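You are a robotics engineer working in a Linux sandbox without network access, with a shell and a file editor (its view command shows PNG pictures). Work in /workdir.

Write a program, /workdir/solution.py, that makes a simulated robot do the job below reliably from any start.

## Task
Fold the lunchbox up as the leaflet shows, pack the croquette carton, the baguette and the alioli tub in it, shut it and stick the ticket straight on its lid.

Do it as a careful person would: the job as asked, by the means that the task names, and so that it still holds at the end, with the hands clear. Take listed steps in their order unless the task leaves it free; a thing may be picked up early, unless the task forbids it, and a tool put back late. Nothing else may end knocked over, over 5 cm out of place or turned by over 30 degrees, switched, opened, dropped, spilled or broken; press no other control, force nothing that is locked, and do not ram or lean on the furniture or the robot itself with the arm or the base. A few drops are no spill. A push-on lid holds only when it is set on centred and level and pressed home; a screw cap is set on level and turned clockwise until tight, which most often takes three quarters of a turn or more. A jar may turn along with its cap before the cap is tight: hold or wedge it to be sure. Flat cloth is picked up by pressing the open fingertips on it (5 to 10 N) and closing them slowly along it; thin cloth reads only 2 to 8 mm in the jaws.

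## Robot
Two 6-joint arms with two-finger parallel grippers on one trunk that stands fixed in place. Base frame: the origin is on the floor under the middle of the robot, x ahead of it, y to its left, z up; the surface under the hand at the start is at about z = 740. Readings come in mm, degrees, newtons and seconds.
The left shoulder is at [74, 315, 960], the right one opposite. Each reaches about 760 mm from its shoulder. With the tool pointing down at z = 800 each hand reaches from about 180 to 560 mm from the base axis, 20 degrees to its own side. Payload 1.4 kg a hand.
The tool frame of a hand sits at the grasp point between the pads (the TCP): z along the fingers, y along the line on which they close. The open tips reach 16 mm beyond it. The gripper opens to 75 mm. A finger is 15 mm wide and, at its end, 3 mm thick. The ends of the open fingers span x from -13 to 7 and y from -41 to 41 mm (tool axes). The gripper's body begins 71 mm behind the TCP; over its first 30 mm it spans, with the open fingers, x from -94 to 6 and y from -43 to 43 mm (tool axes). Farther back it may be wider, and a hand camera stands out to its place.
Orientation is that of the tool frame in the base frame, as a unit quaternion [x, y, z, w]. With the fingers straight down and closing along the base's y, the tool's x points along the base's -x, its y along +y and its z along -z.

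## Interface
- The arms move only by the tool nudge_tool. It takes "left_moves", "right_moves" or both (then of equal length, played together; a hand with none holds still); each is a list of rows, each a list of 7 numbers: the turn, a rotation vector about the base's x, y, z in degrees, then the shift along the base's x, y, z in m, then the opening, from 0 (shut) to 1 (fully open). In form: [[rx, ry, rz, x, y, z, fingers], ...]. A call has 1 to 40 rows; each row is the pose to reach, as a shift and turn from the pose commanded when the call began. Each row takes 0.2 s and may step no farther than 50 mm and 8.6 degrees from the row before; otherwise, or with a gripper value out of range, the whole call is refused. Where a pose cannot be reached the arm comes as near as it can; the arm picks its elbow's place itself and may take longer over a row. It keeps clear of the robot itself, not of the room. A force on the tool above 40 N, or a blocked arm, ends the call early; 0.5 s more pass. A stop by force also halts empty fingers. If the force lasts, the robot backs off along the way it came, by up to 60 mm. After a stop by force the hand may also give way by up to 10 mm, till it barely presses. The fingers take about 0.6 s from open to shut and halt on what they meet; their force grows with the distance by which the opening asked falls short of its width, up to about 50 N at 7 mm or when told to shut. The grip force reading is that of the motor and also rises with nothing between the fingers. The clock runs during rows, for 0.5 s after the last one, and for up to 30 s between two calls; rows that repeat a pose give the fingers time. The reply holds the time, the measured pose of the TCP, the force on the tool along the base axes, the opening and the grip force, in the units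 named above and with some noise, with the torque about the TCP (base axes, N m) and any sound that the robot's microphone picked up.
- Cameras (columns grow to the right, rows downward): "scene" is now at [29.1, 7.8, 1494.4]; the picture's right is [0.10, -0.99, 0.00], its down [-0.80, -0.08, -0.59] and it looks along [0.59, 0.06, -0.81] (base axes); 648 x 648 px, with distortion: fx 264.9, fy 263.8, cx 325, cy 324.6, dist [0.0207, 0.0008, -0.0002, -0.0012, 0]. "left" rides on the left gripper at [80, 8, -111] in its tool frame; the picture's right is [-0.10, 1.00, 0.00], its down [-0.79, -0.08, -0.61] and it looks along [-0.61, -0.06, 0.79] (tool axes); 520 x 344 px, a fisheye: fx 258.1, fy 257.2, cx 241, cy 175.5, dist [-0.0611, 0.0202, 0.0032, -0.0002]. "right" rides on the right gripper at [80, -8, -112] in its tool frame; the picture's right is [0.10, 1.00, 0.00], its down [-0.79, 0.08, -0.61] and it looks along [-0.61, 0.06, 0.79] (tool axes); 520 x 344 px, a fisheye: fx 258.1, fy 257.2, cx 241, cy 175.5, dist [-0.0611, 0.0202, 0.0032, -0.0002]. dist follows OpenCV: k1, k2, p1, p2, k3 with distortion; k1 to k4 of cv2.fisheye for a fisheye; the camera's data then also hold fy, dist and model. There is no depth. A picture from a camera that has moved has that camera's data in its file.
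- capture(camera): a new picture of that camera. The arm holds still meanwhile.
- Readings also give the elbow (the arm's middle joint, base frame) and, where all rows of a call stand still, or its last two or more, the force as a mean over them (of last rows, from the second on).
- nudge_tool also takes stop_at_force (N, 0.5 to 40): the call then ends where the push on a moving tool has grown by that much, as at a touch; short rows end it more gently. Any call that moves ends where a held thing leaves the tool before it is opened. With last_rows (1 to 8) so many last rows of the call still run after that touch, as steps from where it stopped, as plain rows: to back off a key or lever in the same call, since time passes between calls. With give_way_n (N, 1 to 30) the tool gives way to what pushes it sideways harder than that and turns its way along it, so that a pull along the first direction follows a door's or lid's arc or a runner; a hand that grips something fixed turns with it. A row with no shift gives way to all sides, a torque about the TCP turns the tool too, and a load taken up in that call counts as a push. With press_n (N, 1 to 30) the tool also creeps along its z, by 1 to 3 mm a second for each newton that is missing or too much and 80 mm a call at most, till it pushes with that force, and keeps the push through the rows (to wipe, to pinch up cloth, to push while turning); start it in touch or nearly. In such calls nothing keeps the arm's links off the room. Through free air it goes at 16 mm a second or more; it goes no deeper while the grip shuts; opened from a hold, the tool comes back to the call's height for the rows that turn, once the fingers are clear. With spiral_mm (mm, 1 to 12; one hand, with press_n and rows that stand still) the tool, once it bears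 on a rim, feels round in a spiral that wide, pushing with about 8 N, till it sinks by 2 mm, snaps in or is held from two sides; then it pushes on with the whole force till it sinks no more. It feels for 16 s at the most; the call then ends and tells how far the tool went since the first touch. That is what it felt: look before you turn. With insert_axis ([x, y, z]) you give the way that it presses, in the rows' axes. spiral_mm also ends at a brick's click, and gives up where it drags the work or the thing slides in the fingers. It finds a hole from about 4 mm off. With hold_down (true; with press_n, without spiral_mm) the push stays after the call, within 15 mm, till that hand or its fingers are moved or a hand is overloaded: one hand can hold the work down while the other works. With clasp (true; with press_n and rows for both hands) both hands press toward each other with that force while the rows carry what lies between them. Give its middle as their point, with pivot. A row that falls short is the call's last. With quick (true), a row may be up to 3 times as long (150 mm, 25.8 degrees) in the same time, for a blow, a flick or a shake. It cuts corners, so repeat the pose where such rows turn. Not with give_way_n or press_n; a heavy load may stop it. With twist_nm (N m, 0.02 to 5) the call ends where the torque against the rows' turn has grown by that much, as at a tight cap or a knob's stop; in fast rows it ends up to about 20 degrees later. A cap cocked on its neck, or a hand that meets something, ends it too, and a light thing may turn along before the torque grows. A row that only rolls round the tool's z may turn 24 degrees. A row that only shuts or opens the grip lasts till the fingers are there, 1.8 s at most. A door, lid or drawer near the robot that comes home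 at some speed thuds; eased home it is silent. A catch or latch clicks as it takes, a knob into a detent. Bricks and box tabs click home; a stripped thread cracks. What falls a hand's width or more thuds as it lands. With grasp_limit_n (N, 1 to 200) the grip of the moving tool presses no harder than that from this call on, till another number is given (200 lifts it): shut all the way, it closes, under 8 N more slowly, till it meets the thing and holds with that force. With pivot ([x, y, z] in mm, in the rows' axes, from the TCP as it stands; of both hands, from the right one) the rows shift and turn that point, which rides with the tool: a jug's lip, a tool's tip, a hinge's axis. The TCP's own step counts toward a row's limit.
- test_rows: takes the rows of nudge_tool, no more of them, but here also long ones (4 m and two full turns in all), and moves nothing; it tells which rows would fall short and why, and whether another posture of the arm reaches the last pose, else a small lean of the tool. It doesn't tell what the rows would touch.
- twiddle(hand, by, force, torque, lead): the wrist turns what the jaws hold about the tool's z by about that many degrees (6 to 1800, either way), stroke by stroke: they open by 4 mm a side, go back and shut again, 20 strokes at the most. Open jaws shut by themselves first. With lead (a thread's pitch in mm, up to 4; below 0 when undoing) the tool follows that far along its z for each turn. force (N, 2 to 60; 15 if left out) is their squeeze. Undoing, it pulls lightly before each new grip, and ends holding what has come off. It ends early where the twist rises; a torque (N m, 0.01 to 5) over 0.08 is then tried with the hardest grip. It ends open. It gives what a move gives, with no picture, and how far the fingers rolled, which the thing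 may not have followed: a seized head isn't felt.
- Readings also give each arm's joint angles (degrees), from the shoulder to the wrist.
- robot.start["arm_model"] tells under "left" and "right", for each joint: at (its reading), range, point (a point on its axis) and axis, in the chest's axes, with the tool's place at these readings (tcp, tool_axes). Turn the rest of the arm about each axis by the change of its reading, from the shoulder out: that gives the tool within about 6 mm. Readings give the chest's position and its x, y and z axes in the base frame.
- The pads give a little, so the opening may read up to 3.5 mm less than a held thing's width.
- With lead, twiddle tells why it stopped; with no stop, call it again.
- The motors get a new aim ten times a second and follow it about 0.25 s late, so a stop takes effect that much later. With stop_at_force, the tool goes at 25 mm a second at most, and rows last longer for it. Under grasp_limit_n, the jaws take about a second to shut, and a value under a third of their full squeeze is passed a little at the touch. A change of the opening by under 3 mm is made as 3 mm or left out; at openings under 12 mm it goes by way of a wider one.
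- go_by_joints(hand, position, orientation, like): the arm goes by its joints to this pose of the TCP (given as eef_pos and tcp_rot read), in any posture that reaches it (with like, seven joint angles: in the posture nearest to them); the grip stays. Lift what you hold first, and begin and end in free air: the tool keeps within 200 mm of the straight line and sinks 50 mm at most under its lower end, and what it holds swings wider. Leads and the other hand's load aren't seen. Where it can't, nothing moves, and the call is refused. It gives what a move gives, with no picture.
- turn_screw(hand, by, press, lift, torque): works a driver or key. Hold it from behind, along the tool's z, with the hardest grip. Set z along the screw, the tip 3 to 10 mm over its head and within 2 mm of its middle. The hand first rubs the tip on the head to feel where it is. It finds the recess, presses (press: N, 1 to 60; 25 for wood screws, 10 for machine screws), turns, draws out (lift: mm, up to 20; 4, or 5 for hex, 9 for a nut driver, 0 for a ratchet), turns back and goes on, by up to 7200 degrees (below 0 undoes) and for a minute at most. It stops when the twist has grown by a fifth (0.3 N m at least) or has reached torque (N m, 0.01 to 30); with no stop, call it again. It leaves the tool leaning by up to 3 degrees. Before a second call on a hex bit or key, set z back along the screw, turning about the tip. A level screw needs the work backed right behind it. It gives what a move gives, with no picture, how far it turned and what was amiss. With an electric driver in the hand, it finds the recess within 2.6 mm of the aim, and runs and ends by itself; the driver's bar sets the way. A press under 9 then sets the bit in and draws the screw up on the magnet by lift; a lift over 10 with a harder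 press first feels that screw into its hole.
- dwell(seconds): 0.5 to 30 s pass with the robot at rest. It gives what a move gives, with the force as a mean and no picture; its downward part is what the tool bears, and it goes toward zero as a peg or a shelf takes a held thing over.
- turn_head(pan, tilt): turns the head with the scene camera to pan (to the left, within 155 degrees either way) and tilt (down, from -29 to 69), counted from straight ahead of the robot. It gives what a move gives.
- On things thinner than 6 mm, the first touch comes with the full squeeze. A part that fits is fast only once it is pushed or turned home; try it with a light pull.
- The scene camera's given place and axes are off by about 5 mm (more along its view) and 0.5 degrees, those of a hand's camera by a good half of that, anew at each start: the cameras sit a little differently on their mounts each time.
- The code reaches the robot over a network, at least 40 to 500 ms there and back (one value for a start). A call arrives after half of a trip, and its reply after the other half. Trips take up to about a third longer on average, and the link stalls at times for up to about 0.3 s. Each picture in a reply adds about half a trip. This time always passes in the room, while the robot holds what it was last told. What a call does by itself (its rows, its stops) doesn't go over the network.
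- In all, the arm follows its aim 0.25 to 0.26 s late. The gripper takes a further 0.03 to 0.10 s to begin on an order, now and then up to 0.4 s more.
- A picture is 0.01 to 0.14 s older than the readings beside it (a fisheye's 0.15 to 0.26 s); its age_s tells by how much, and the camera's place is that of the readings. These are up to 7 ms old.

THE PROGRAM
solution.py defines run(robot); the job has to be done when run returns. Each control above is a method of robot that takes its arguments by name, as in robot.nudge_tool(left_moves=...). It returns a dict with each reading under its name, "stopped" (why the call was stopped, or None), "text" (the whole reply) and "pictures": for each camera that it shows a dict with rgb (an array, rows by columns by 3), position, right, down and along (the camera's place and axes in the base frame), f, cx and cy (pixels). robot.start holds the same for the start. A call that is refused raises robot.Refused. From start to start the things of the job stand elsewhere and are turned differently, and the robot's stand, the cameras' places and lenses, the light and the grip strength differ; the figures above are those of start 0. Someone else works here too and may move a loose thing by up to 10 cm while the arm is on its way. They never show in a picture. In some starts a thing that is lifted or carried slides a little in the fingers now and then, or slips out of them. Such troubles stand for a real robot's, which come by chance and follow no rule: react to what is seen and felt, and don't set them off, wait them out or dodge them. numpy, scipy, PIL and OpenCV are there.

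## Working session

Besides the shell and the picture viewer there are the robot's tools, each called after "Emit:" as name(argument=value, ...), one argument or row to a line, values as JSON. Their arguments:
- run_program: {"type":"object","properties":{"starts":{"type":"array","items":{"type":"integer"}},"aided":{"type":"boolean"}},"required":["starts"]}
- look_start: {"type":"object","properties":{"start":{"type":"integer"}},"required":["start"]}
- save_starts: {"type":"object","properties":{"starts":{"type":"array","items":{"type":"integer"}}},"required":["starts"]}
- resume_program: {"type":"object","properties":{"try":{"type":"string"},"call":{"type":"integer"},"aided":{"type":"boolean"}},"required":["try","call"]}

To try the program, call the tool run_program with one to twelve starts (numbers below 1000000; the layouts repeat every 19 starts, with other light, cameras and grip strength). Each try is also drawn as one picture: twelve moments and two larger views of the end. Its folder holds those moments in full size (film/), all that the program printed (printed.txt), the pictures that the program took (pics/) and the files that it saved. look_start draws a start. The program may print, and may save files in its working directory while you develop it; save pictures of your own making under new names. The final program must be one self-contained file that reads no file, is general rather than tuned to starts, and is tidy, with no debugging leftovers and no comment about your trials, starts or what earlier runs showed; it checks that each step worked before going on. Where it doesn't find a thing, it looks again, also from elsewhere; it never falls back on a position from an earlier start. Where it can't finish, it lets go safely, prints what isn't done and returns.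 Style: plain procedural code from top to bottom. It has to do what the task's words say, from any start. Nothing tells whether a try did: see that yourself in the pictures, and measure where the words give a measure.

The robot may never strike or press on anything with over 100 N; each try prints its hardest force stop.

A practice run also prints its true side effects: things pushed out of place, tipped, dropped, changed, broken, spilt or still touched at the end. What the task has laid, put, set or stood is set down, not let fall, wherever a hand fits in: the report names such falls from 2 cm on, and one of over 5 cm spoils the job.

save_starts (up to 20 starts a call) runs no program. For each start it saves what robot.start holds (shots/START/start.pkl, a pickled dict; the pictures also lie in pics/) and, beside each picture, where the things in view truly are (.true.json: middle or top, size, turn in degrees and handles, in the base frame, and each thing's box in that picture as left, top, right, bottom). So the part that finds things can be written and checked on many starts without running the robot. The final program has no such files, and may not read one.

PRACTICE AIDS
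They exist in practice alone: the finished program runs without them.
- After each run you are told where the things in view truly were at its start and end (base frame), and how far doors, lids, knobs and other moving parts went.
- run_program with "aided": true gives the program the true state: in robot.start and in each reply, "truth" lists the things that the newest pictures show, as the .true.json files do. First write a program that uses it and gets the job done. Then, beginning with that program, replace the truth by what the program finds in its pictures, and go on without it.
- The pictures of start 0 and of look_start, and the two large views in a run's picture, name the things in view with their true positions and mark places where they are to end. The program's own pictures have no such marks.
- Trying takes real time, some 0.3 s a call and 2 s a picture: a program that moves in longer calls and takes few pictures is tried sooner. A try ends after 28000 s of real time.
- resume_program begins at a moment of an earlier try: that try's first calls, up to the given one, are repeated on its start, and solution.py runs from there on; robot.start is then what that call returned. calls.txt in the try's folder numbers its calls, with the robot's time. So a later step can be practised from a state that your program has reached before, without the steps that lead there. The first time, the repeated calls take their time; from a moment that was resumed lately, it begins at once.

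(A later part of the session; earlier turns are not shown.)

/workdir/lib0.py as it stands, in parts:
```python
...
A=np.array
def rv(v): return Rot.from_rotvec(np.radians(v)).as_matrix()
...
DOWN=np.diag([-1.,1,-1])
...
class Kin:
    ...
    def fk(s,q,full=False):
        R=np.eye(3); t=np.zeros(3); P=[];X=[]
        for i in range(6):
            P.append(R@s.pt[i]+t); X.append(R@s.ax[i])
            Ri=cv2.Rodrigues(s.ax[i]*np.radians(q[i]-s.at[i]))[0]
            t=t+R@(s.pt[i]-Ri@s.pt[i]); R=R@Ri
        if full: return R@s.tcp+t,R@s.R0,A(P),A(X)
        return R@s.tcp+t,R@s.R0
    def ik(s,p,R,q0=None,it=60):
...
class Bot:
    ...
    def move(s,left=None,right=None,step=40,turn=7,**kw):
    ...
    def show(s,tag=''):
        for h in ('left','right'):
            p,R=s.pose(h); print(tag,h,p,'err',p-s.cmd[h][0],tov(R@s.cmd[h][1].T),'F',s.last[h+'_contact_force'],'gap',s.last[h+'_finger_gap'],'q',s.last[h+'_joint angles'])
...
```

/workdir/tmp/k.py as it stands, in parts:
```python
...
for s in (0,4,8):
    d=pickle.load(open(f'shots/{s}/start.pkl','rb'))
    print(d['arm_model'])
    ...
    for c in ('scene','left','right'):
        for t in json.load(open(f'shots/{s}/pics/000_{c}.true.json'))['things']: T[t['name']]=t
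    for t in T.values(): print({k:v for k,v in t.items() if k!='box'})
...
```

View /workdir/tmp/a.png

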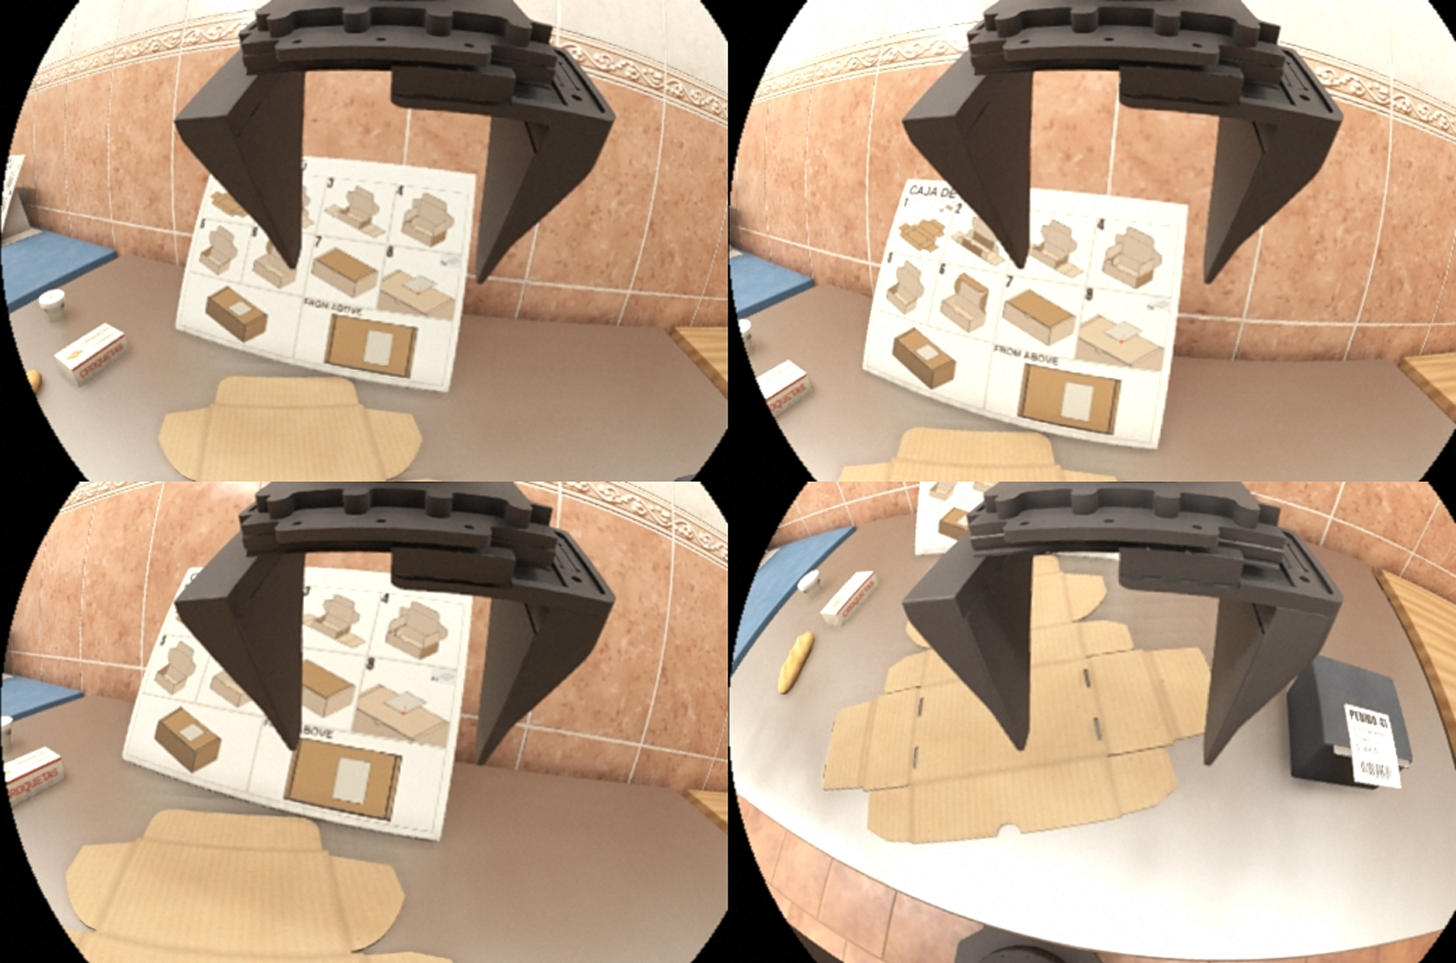

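```bash
cd /workdir; cat > tmp/t.py <<'E'
exec(open('lib0.py').read())
import pickle
d=pickle.load(open('shots/16/start.pkl','rb'))
K={h:Kin(d,h) for h in ('left','right')}
for h in K:
    print(h,K[h].pt,K[h].ax,K[h].tcp)
    print(K[h].fk(A(d[h+'_joint angles'])[J])[0],d[h+'_eef_pos'])
# leaflet position from scene pic
p=d['pictures']['scene']
print(p['position'],p['along'])
for pitch in (0,20,35,50,65,80):
  for z in (760,850,950,1050):
    ok=[x for x in range(100,900,20) if K['right'].ik(A([x,-50,z]),rv([0,-pitch,0])@DOWN)[1]<1]
    ok2=[x for x in range(100,900,20) if K['right'].ik(A([x,-300,z]),rv([0,-pitch,0])@DOWN)[1]<1]
    print(pitch,z,ok[:1],ok[-1:],ok2[:1],ok2[-1:])
E
python3 tmp/t.py
```

```text
left [[  60.   300.   919.1]
 [  79.5  295.4  960. ]
 [ 120.3  285.9 1220.7]
 [ 364.7  228.8 1195.6]
 [ 403.7  219.8 1121.9]
 [ 365.5  229.1 1086.3]] [[ 0.   0.  -1. ]
 [ 0.2  1.   0. ]
 [ 0.2  1.   0. ]
 [ 0.2  1.   0. ]
 [ 1.  -0.2  0. ]
 [-0.  -0.   1. ]] [322.7 230.5 954.9]
[322.7 230.6 955.1] [322.7, 230.7, 954.8]
right [[  60.  -300.   919.1]
 [  76.6 -288.9  960. ]
 [ 150.8 -239.3 1208.5]
 [ 360.4  -99.5 1195.4]
 [ 393.6  -77.4 1121.6]
 [ 360.7  -98.9 1086.1]] [[ 0.   0.   1. ]
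 [-0.6  0.8  0. ]
 [-0.6  0.8  0. ]
 [-0.6  0.8  0. ]
 [-0.8 -0.6 -0. ]
 [-0.   0.  -1. ]] [316.5 -98.1 955.1]
[316.3 -98.2 954.8] [316.6, -98.3, 955.0]
[  13.7   -6.8 1479.1] [ 0.4 -0.  -0.9]
0 760 [100] [480] [120] [540]
0 850 [100] [460] [100] [520]
0 950 [100] [400] [100] [460]
0 1050 [] [] [] []
20 760 [100] [560] [200] [620]
20 850 [100] [540] [100] [620]
20 950 [100] [500] [100] [580]
20 1050 [140] [400] [160] [500]
35 760 [100] [620] [280] [680]
35 850 [100] [620] [160] [680]
35 950 [100] [580] [100] [640]
35 1050 [140] [500] [140] [580]
50 760 [100] [680] [320] [740]
50 850 [100] [680] [280] [740]
50 950 [100] [640] [160] [720]
50 1050 [160] [600] [120] [660]
65 760 [140] [720] [440] [780]
65 850 [140] [740] [360] [780]
65 950 [140] [720] [240] [760]
65 1050 [180] [660] [140] [740]
80 760 [200] [740] [560] [800]
80 850 [200] [760] [480] [820]
80 950 [200] [760] [360] [820]
80 1050 [220] [720] [240] [780]
```

View /workdir/tmp/all1.png

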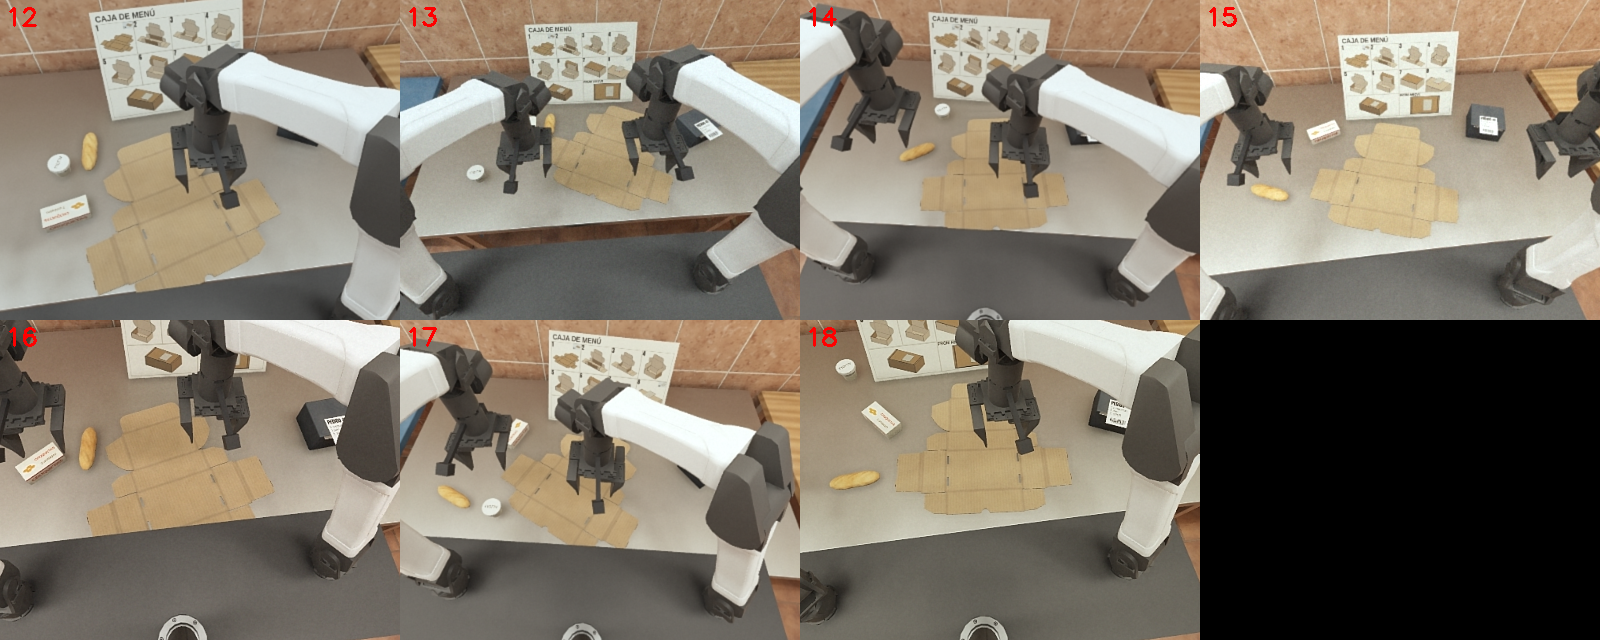

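```bash
cd /workdir; cat >> lib0.py <<'E'
def cam_R(c):
    return Rot.from_matrix(np.c_[c['right'],c['down'],c['along']]).as_matrix()
def proj_c(c,X):
    X=np.atleast_2d(X); k=c['dist']
    if c['model']=='fisheye':
        r=np.hypot(X[:,0],X[:,1])+1e-9; t=np.arctan2(r,X[:,2]); t2=t*t
        s=t*(1+t2*(k[0]+t2*(k[1]+t2*(k[2]+t2*k[3]))))/r
        x,y=X[:,0]*s,X[:,1]*s
    else:
        a,b=X[:,0]/X[:,2],X[:,1]/X[:,2]; r2=a*a+b*b; s=1+r2*(k[0]+r2*(k[1]+r2*k[4]))
        x=a*s+2*k[2]*a*b+k[3]*(r2+2*a*a); y=b*s+k[2]*(r2+2*b*b)+2*k[3]*a*b
    return np.c_[c['f']*x+c['cx'],c['fy']*y+c['cy']]
def proj(c,P): return proj_c(c,(np.atleast_2d(P)-A(c['position']))@cam_R(c))
def rays_c(c,uv):
    uv=np.atleast_2d(A(uv,float)); k=A(c['dist'],float)
    x=(uv[:,0]-c['cx'])/c['f']; y=(uv[:,1]-c['cy'])/c['fy']
    if c['model']=='fisheye':
        td=np.hypot(x,y)+1e-9; t=td.copy()
        for _ in range(12):
            t2=t*t; t=td/(1+t2*(k[0]+t2*(k[1]+t2*(k[2]+t2*k[3]))))
        return np.c_[x/td*np.sin(t),y/td*np.sin(t),np.cos(t)]
    n=cv2.undistortPoints(np.c_[x,y][:,None],np.eye(3),k)[:,0]
    d=np.c_[n,np.ones(len(n))]; return d/np.linalg.norm(d,axis=1)[:,None]
def back(c,uv,z):
    d=rays_c(c,uv)@cam_R(c).T; o=A(c['position'])
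    return o+d*((z-o[2])/d[:,2])[:,None]
E
cat > tmp/t.py <<'E'
exec(open('lib0.py').read())
import pickle
d=pickle.load(open('shots/16/start.pkl','rb'))
p=d['pictures']['scene']
print(back(p,[[128+140,377-320+170],[270+140,375-320+170]],740))
d=pickle.load(open('shots/4/start.pkl','rb'))
p=d['pictures']['scene']
print(back(p,[[230,263],[367,264],[190,434],[530,431],[200,216],[510,214]],740))
E
python3 tmp/t.py
cat > e1.py <<'E'
def run(robot):
    b=Bot(robot)
    b.move(left=[([250,400,950],DOWN,1)])
    for x,y,z,pi,ya in ((540,-120,1020,35,0),(540,-120,1020,50,0),(540,-140,930,40,0),(560,-140,870,45,0),(540,-50,870,40,10),(540,-50,1000,35,10),(550,-50,1020,50,10),(550,-50,950,45,10)):
        r=b.move(right=[([x,y,z],rv([0,0,ya])@rv([0,-pi,0])@DOWN,1)]); b.show()
        r=robot.capture(camera='right')
    # photograph the right gripper with the left camera
    b.move(right=[([350,-60,930],DOWN,1)])
    Rl=rv([0,0,-90])@rv([0,-45,0])@DOWN
    b.move(left=[([340,170,1000],Rl,1)]); b.show()
    for ya,g in ((0,1),(0,0),(90,0),(90,1),(45,0.3)):
        b.move(right=[([350,-40,930],rv([0,0,ya])@DOWN,g)]*4); b.show()
        robot.capture(camera='left'); robot.capture(camera='right')
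E
cat lib0.py e1.py > solution.py
```

```text
[[ 677.6   93.6  740. ]
 [ 636.  -341.4  740. ]]
[[ 760.9  285.2  740. ]
 [ 751.8 -140.9  740. ]
 [ 236.4  296.7  740. ]
 [ 233.8 -461.8  740. ]
 [ 986.5  420.9  740. ]
 [ 982.6 -658.8  740. ]]
```

Emit:
run_program(
  starts=[16],
)

```text
start 16: the program ran to its end; ended at 36 s after 34 calls; force stops 0; side effects: none; picture: runs/004_start16/film.png
truly, at the start (base frame, mm): lunchbox middle [255.0, -33.0, 741.0], turned -77.0 degrees; croquette carton middle [397.0, 320.0, 756.0], turned -55.0 degrees; lunchbox inside top [259.0, -32.0, 743.0], turned -77.0 degrees; baguette middle [432.0, 203.0, 755.0], turned -6.0 degrees; alioli tub middle [546.0, 368.0, 762.0], turned 117.0 degrees; ticket middle [374.0, -455.0, 815.0], turned -85.0 degrees; lunchbox right back ear middle [373.0, -136.0, 741.0], turned to 0.0 degrees (shut 90.0, open 0.0); lunchbox right outer wall middle [286.0, -165.0, 741.0], turned to 0.0 degrees (shut 90.0, open 0.0); lunchbox back wall middle [346.0, -12.0, 741.0], turned to -0.0 degrees (shut 90.0, open 0.0); lunchbox right wall top middle [294.0, -199.0, 741.0], turned to 0.0 degrees (shut 90.0, open 0.0); lunchbox left back ear middle [315.0, 112.0, 741.0], turned to 0.0 degrees (shut 90.0, open 0.0); lunchbox right inner wall middle [302.0, -232.0, 741.0], turned to 0.0 degrees (shut 90.0, open 0.0); lunchbox left inner wall middle [208.0, 165.0, 741.0], turned to 0.0 degrees (shut 90.0, open 0.0); lunchbox left lid wing middle [409.0, 122.0, 741.0], turned to 0.0 degrees (shut 90.0, open 0.0); lunchbox right front ear middle [195.0, -178.0, 741.0], turned to -0.0 degrees (shut 90.0, open 0.0); lunchbox right lid wing middle [462.0, -103.0, 741.0], turned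 to 0.0 degrees (shut 90.0, open 0.0)
truly, at the end (base frame, mm): lunchbox middle [255.0, -33.0, 741.0], turned -77.0 degrees; croquette carton middle [397.0, 320.0, 756.0], turned -55.0 degrees; lunchbox inside top [259.0, -32.0, 743.0], turned -77.0 degrees; baguette middle [432.0, 203.0, 755.0], turned -6.0 degrees; alioli tub middle [546.0, 368.0, 762.0], turned 117.0 degrees; ticket middle [374.0, -455.0, 815.0], turned -85.0 degrees; lunchbox back wall middle [346.0, -12.0, 741.0], turned to -0.0 degrees (shut 90.0, open 0.0); lunchbox right back ear middle [373.0, -136.0, 741.0], turned to 0.0 degrees (shut 90.0, open 0.0); lunchbox lid middle [434.0, 9.0, 741.0], turned to -0.0 degrees (shut 90.0, open 0.0); lunchbox right lid wing middle [462.0, -103.0, 741.0], turned to 0.0 degrees (shut 90.0, open 0.0); lunchbox right outer wall middle [286.0, -165.0, 741.0], turned to 0.0 degrees (shut 90.0, open 0.0); lunchbox left back ear middle [315.0, 112.0, 741.0], turned to 0.0 degrees (shut 90.0, open 0.0); lunchbox right wall top middle [294.0, -199.0, 741.0], turned to 0.0 degrees (shut 90.0, open 0.0); lunchbox left lid wing middle [409.0, 122.0, 741.0], turned to 0.0 degrees (shut 90.0, open 0.0); lunchbox front wall middle [165.0, -55.0, 741.0], turned to 0.0 degrees (shut 90.0, open 0.0); lunchbox left outer wall middle [224.0, 98.0, 741.0], turned to 0.0 degrees (shut 90.0, open 0.0)
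truly, parts that move: lunchbox right back ear turns from 90 (shut) to 0 (open) degrees: 0 at the start, 0 to 0 on the way, 0 at the end; lunchbox right outer wall turns from 90 (shut) to 0 (open) degrees: 0 at the start, 0 to 0 on the way, 0 at the end; lunchbox back wall turns from 90 (shut) to 0 (open) degrees: -0 at the start, -0 to -0 on the way, -0 at the end; lunchbox right wall top turns from 90 (shut) to 0 (open) degrees: 0 at the start, 0 to 0 on the way, 0 at the end; lunchbox left back ear turns from 90 (shut) to 0 (open) degrees: 0 at the start, 0 to 0 on the way, 0 at the end; lunchbox right inner wall turns from 90 (shut) to 0 (open) degrees: 0 at the start, 0 to 0 on the way, 0 at the end; lunchbox left inner wall turns from 90 (shut) to 0 (open) degrees: 0 at the start, 0 to 0 on the way, 0 at the end; lunchbox left lid wing turns from 90 (shut) to 0 (open) degrees: 0 at the start, 0 to 0 on the way, 0 at the end
0.0, 84.8, 17.0, 103.2, 15.9]
 left [250.2 400.7 950.1] err [0.2 0.7 0.1] [0.3 0.7 0.2] F [2.1, 0.4, 0.6] gap 75.0 q [-22.9, -2.7, 0.0, 114.2, 69.0, 90.6, -22.7]
 right [ 551.9  -43.4 1021.2] err [11.9  6.6 21.2] [ 2.1 -5.5  0.1] F [-4.8, -1.6, -0.9] gap 75.0 q [29.8, 41.5, 0.0, 44.8, 54.5, 101.8, 15.8]
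 left [250.3 400.7 950.1] err [0.3 0.7 0.1] [0.3 0.7 0.2] F [3.8, 0.0, 0.0] gap 75.0 q [-22.9, -2.7, 0.0, 114.2, 69.0, 90.6, -22.7]
 right [ 545.5  -52.3 1007.7] err [ -4.5  -2.3 -12.3] [-0.4  3.4 -0.2] F [4.6, 1.6, 2.2] gap 75.0 q [30.4, 30.9, 0.0, 68.4, 36.0, 104.8, 14.6]
 left [250.2 400.7 950.1] err [0.2 0.7 0.1] [0.3 0.7 0.2] F [3.0, 0.9, 0.4] gap 75.0 q [-22.9, -2.7, 0.0, 114.2, 69.0, 90.6, -22.7]
 right [547.7 -51.7 963.7] err [-2.3 -1.7 13.7] [-0.3 -0.5 -0.2] F [-0.1, 0.3, 0.4] gap 75.0 q [30.3, 32.6, 0.0, 75.1, 28.8, 104.7, 14.4]
 left [339.1 175.3 997.1] err [-0.9  5.3 -2.9] [1.3 0.3 1.7] F [-3.4, 0.3, -0.5] gap 75.0 q [8.6, -0.8, 0.0, 105.3, 66.2, 47.2, -75.9]
 right [355.8 -61.4 924.6] err [ 5.8 -1.4 -5.4] [-0.2 -0.3  0.5] F [3.6, 1.9, 1.1] gap 75.0 q [35.3, 32.8, 0.0, 74.8, 72.2, 90.5, 34.8]
 left [339.4 174.8 997.8] err [-0.6  4.8 -2.2] [ 1.1 -0.1  1. ] F [-2.0, 0.0, -1.7] gap 75.0 q [8.6, -0.8, 0.0, 105.3, 66.2, 46.9, -76.8]
 right [350.2 -43.2 934. ] err [ 0.2 -3.2  4. ] [ 0.3 -1.1  0.6] F [-2.8, -3.7, -0.7] gap 75.0 q [37.7, 33.3, 0.0, 71.7, 73.9, 90.4, 37.2]
 left [339.4 174.8 997.8] err [-0.6  4.8 -2.2] [ 1.1 -0.1  1. ] F [-2.6, 0.0, -0.7] gap 75.0 q [8.6, -0.8, 0.0, 105.3, 66.2, 46.9, -76.8]
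 right [350.1 -43.3 933.4] err [ 0.1 -3.3  3.4] [ 0.2 -0.7  0.5] F [-2.6, -2.9, -1.0] gap 0.0 q [37.7, 33.7, 0.0, 71.3, 74.3, 90.3, 37.2]
 left [339.4 174.8 997.8] err [-0.6  4.8 -2.2] [ 1.1 -0.1  1. ] F [-2.2, -0.9, -1.4] gap 75.0 q [8.6, -0.8, 0.0, 105.3, 66.2, 46.9, -76.8]
 right [351.3 -42.2 923.6] err [ 1.3 -2.2 -6.4] [-1.2  0.7 -1. ] F [4.1, 4.1, 0.4] gap 0.0 q [46.0, 35.5, 0.0, 70.9, 74.9, 90.3, -43.1]
 left [339.4 174.8 997.8] err [-0.6  4.8 -2.2] [ 1.1 -0.1  1. ] F [-2.8, 0.0, -1.2] gap 75.0 q [8.6, -0.8, 0.0, 105.3, 66.2, 46.9, -76.8]
 right [351.4 -42.1 923.6] err [ 1.4 -2.1 -6.4] [-1.1  0.7 -0.8] F [3.1, 3.4, 1.0] gap 74.9 q [46.0, 35.5, 0.0, 70.9, 74.9, 90.2, -43.2]
 left [339.4 174.7 997.8] err [-0.6  4.7 -2.2] [ 1.1 -0.1  1. ] F [-1.7, 1.1, -2.1] gap 75.0 q [8.6, -0.8, 0.0, 105.3, 66.2, 46.9, -76.8]
 right [348.7 -39.9 933.4] err [-1.3  0.1  3.4] [ 0.3 -0.6  0.9] F [-2.3, -2.1, 0.6] gap 23.0 q [42.5, 36.5, 0.0, 66.7, 76.0, 90.2, -3.4]
```

```bash
cd /workdir; R=runs/004_start16/pics; ls $R | grep png | tr '\n' ' '; python3 -c "
import cv2,numpy as np,glob
fs=sorted(glob.glob('$R/*_right.png'))[1:9]
ims=[cv2.imread(f)[::-1,::-1] for f in fs]
ims.append(ims[0]*0)
cv2.imwrite('tmp/a.png',np.vstack([np.hstack(ims[i:i+3]) for i in (0,3,6)]))
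fs=sorted(glob.glob('$R/*_left.png'))[1:]
ims=[cv2.imread(f)[::-1,::-1] for f in fs]
ims.append(cv2.imread(sorted(glob.glob('$R/*_right.png'))[10])[::-1,::-1])
cv2.imwrite('tmp/b.png',np.vstack([np.hstack(ims[i:i+3]) for i in (0,3)]))
"
```

```text
000_left.png 000_right.png 000_scene.png 003_right.png 006_right.png 008_right.png 010_right.png 012_right.png 015_right.png 017_right.png 019_right.png 025_left.png 026_right.png 028_left.png 029_right.png 032_left.png 033_right.png 035_left.png 036_right.png 039_left.png 040_right.png 
```

View /workdir/tmp/a.png

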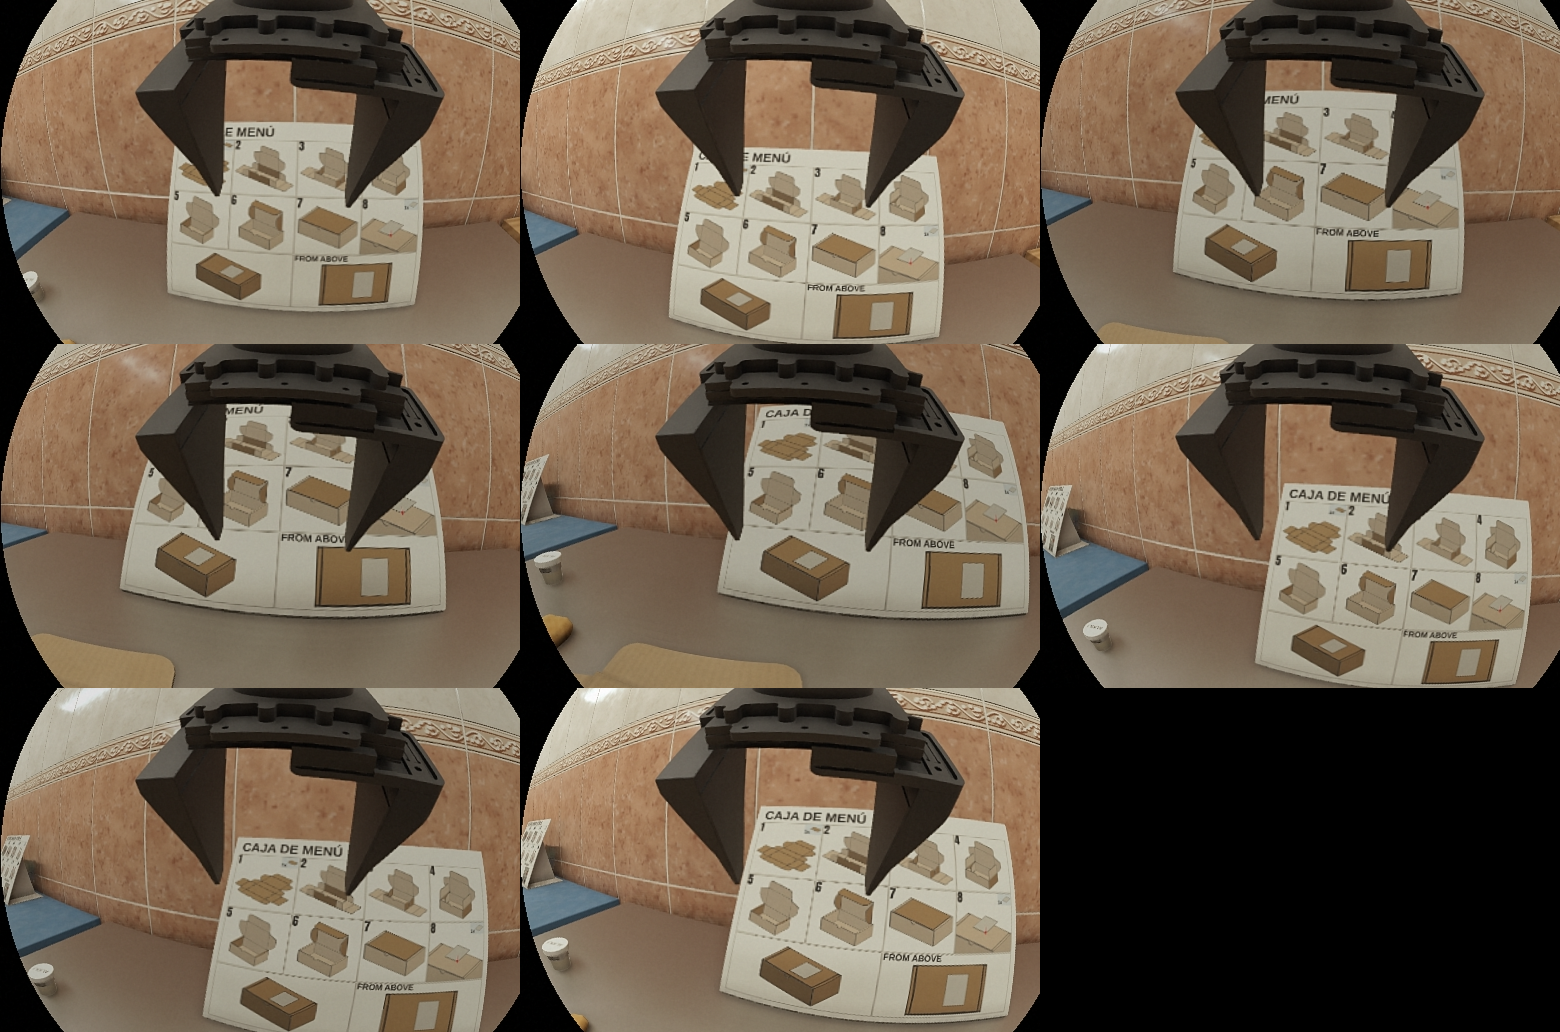

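View /workdir/tmp/b.png

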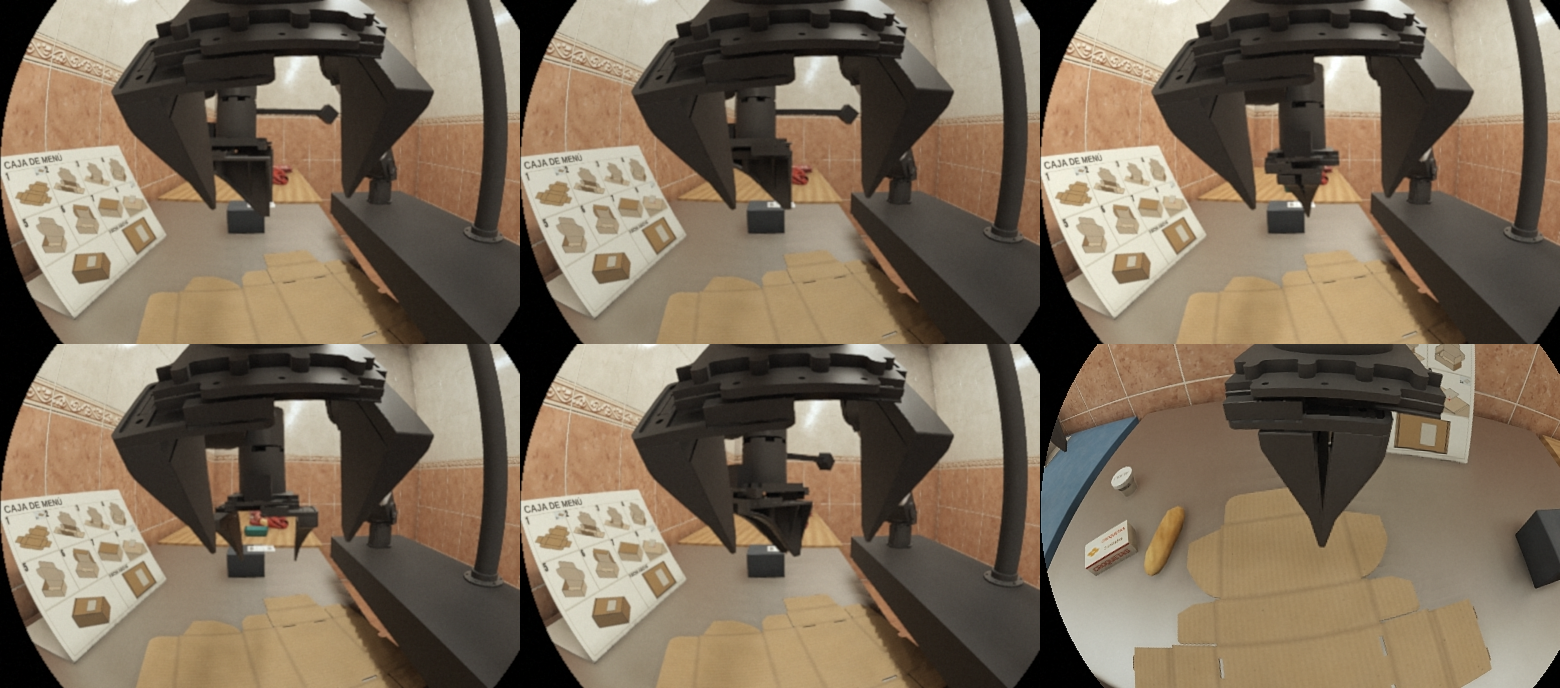

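```bash
cd /workdir; R=runs/004_start16/pics; python3 -c "
import cv2,numpy as np,glob
a=cv2.imread('$R/006_right.png')[::-1,::-1][140:344,140:430]
cv2.imwrite('tmp/a.png',cv2.resize(a,None,fx=4.5,fy=4.5,interpolation=cv2.INTER_LANCZOS4))
ims=[]
for n in ('028','032','035','039'):
    a=cv2.imread('$R/%s_left.png'%n)[::-1,::-1][60:240,195:350]
    a=(255*(a/255.)**0.55).astype(np.uint8)
    ims.append(cv2.resize(a,None,fx=2.5,fy=2.5,interpolation=cv2.INTER_LANCZOS4))
cv2.imwrite('tmp/b.png',np.hstack(ims))
"
```

```text
(no output)
```

View /workdir/tmp/a.png

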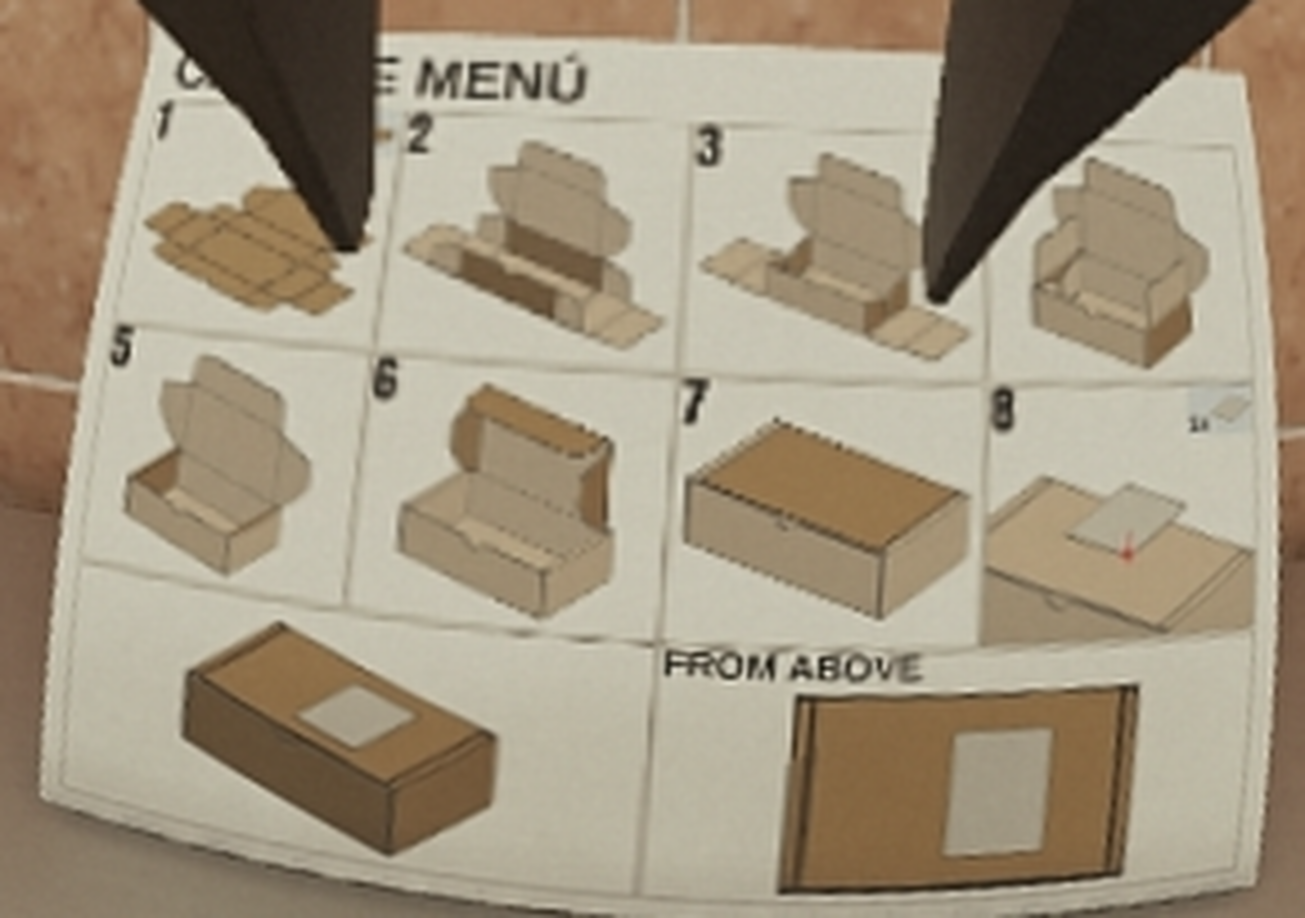

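View /workdir/tmp/b.png

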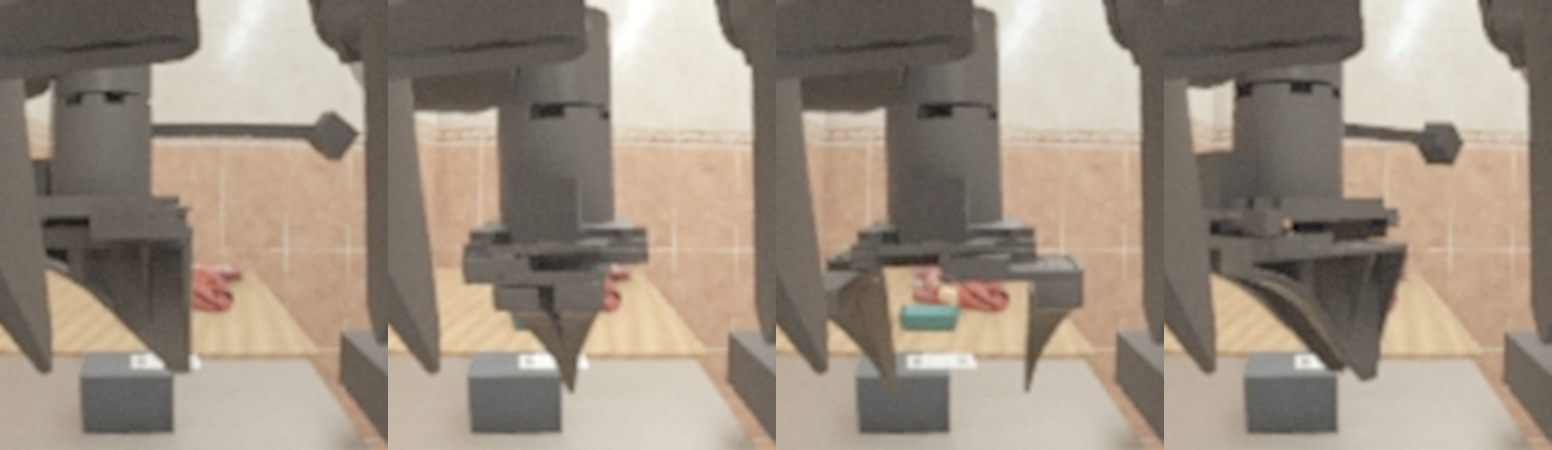

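```bash
cd /workdir; cat > tmp/t.py <<'E'
exec(open('lib0.py').read())
import pickle,json,glob
# panel data in the box frame from all truths
acc={}
for s in range(19):
    T={}
    for c in ('scene','left','right'):
        for t in json.load(open(f'shots/{s}/pics/000_{c}.true.json'))['things']: T[t['name']]=t
    b=T['lunchbox']; c=A(b['centre'])
    ax=[A(t['axis']) for n,t in T.items() if 'axis' in t]
    yaw=b['yaw']+90
    Rb=rv([0,0,yaw])
    for n,t in T.items():
        if 'axis' in t:
            acc.setdefault(n,[]).append(np.r_[(A(t['centre'])-c)@Rb,(A(t['pivot'])-c)@Rb,(A(t.get('handles',[c])[0])-c)@Rb,A(t['axis'])@Rb])
for n,v in sorted(acc.items()): print(n,len(v),np.mean(v,0))
def rect(c,ctr,yaw,z=743,sc=3):
    U,V=np.meshgrid(np.arange(330,-150,-1/sc),np.arange(260,-260,-1/sc),indexing='ij')
    P=np.c_[U.ravel(),V.ravel(),0*U.ravel()]@rv([0,0,yaw]).T+[ctr[0],ctr[1],z]
    uv=proj(c,P).astype(np.float32)
    return cv2.remap(c['rgb'],uv[:,0].reshape(U.shape),uv[:,1].reshape(U.shape),cv2.INTER_CUBIC)
ims=[]
for s in (4,8,15):
    d=pickle.load(open(f'shots/{s}/start.pkl','rb'))
    b=[t for t in json.load(open(f'shots/{s}/pics/000_scene.true.json'))['things'] if t['name']=='lunchbox'][0]
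    ims.append(rect(d['pictures']['scene'],b['centre'],b['yaw']+90,sc=2))
g=[cv2.GaussianBlur((im[...,0].astype(np.float32)-im[...,2])/im.sum(2),(0,0),2).astype(np.float32) for im in ims]
out=[ims[0].astype(float)]
for im,gi in zip(ims[1:],g[1:]):
    W=np.eye(2,3,dtype=np.float32)
    _,W=cv2.findTransformECC(g[0],gi,W,cv2.MOTION_AFFINE)
    print(W.round(3).tolist())
    out.append(cv2.warpAffine(im,W,im.shape[1::-1],flags=cv2.INTER_CUBIC|cv2.WARP_INVERSE_MAP).astype(float))
m=np.mean(out,0).astype(np.uint8)[...,::-1].copy()
for u in range(-150,331,50):
    cv2.line(m,(0,(330-u)*2),(12,(330-u)*2),(0,0,255)); cv2.putText(m,str(u),(14,(330-u)*2+4),0,0.45,(0,0,255))
for v in range(-250,251,50):
    cv2.line(m,((260-v)*2,0),((260-v)*2,12),(0,0,255)); cv2.putText(m,str(v),((260-v)*2-10,26),0,0.45,(0,0,255))
cv2.imwrite('tmp/a.png',m)
E
python3 tmp/t.py
```

```text
lunchbox back wall 13 [93.1  0.3  0.  61.5  0.1  0.   0.   0.   0.   0.  -1.   0. ]
lunchbox front wall 17 [-92.6   0.    0.  -61.4   0.1   0.    0.    0.    0.   -0.    1.    0. ]
lunchbox left back ear 7 [ 92.1 127.3   0.   93.9  99.6   0.   88.1 149.2   0.    1.   -0.    0. ]
lunchbox left front ear 15 [-91.6 127.5   0.  -93.8 100.    0.  -87.8 149.5   0.    1.   -0.    0. ]
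lunchbox left inner wall 10 [  0.  204.2   0.   -0.1 173.2   0.   -0.  227.6   0.    1.    0.    0. ]
lunchbox left lid wing 1 [184.9 116.4   0.  182.4  92.3   0.  197.4 139.2   0.    1.    0.    0. ]
lunchbox left outer wall 14 [ -0.1 134.9   0.   -0.  103.4   0.    0.    0.    0.    1.   -0.    0. ]
lunchbox left wall top 11 [  0.1 169.8   0.    0.1 166.5   0.    0.    0.    0.    1.   -0.    0. ]
lunchbox lid 1 [185.1   1.    0.  124.5   0.5   0.    0.    0.    0.    0.   -1.    0. ]
lunchbox right back ear 14 [  91.9 -127.2    0.    93.8  -99.9    0.    87.9 -149.4    0.    -1.     0.     0. ]
lunchbox right front ear 18 [ -91.6 -127.2    0.   -93.5  -99.9    0.   -87.6 -149.4    0.    -1.    -0.     0. ]
lunchbox right inner wall 17 [   0.2 -204.2    0.     0.  -173.     0.     0.  -227.3    0.    -1.    -0.     0. ]
lunchbox right lid wing 5 [ 185.7 -114.8    0.   183.1  -91.4    0.   198.8 -137.4    0.    -1.    -0.     0. ]
lunchbox right outer wall 19 [   0.1 -134.9    0.     0.1 -103.2    0.     0.     0.     0.    -1.     0.     0. ]
lunchbox right wall top 19 [   0.1 -169.8    0.     0.1 -166.2    0.     0.     0.     0.    -1.     0.     0. ]
lunchbox tuck flap 1 [272.1   1.6   0.  244.8   1.3   0.  292.3   1.8   0.    0.   -1.    0. ]
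[[0.9490000009536743, -0.017000000923871994, 49.60499954223633], [0.050999999046325684, 1.0420000553131104, -81.62200164794922]]
[[0.9940000176429749, -0.004000000189989805, -21.408000946044922], [-0.0020000000949949026, 1.0010000467300415, -23.430999755859375]]
```

View /workdir/tmp/a.png

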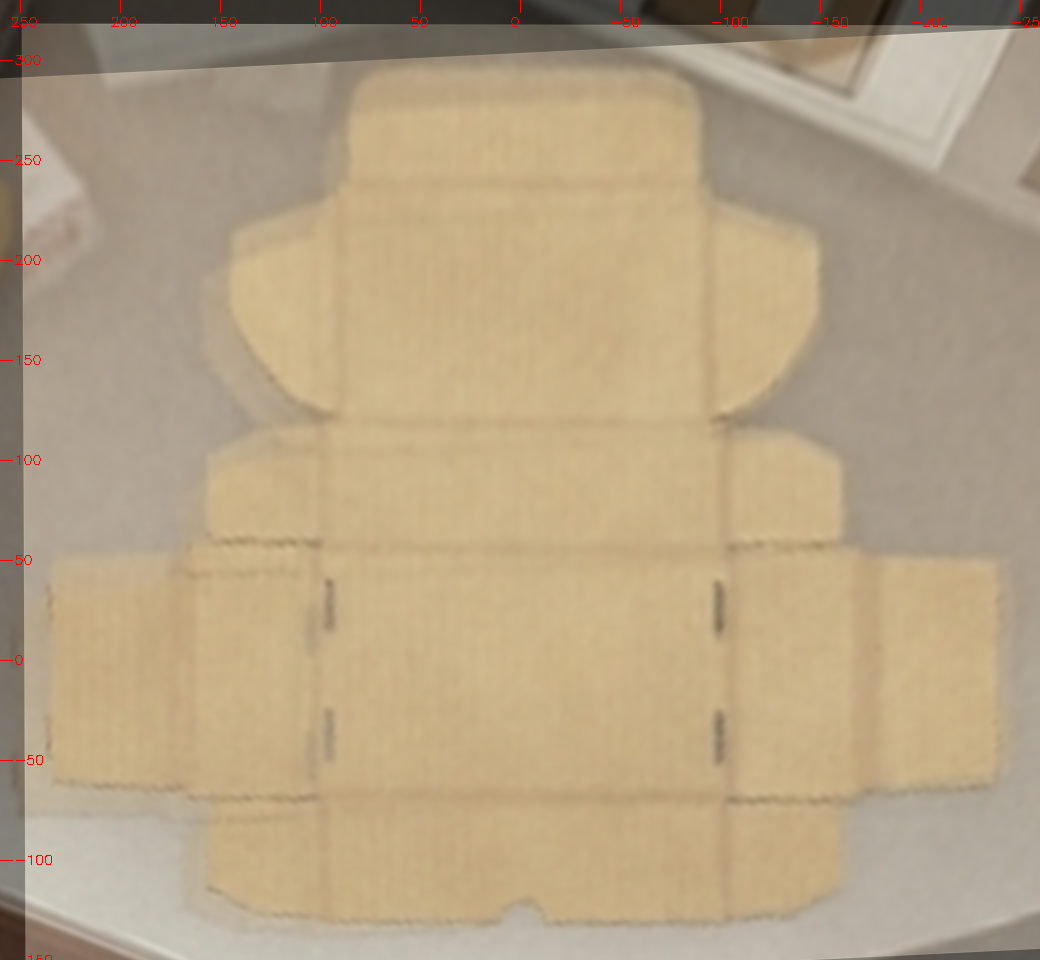

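```bash
cd /workdir
cat > e1.py <<'E'
import pickle
def run(robot):
    b=Bot(robot); K={h:Kin(robot.start,h) for h in ('left','right')}
    rng=np.random.default_rng(0)
    T={t['name']:t for t in robot.start['truth']}
    c=A(T['lunchbox']['centre']); log=[]; pics=[]
    def rec(tag):
        log.append((tag,{h:b.cmd[h] for h in b.cmd},{k:v for k,v in b.last.items() if k not in('pictures','truth')}))
    park={'left':A([250,420,950]),'right':A([250,-420,950])}
    b.move(left=[(park['left'],DOWN,0)],right=[(park['right'],DOWN,0)]); rec('park')
    pics.append(('scene',robot.capture(camera='scene')['pictures']['scene'],log[-1]))
    for h,sg in (('right',-1),('left',1)):
        q=None; n=0
        while n<16:
            p=A([c[0]+rng.uniform(-80,120),c[1]+sg*rng.uniform(-30,170),rng.uniform(810,930)])
            R=rv([0,0,-sg*rng.uniform(-20,90)])@rv([rng.uniform(-25,25),rng.uniform(-30,15),0])@DOWN
            q1,e=K[h].ik(p,R)
            if e>1 or np.any(q1<K[h].rng[:,0]+8) or np.any(q1>K[h].rng[:,1]-8): continue
            n+=1
            b.move(**{h:[(p,R,0)]}); rec(h)
            robot.dwell(seconds=0.5)
            b.last=robot.dwell(seconds=0.5); rec(h+'dwell')
            pics.append((h,robot.capture(camera=h)['pictures'][h],log[-1]))
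        p=A([c[0],c[1]+sg*80,830]); b.move(**{h:[(p,DOWN,0)]}); rec('a')
        for ax in range(3):
            for d in [3]*6+[-3]*12+[3]*6:
                p=p+np.eye(3)[ax]*d; b.move(**{h:[(p,DOWN,0)]}); rec(h+'step%d'%ax)
        b.move(**{h:[(park[h],DOWN,0)]})
    pickle.dump((log,pics,robot.start),open('cal.pkl','wb'))
E
cat lib0.py e1.py > solution.py
```

```text
(no output)
```

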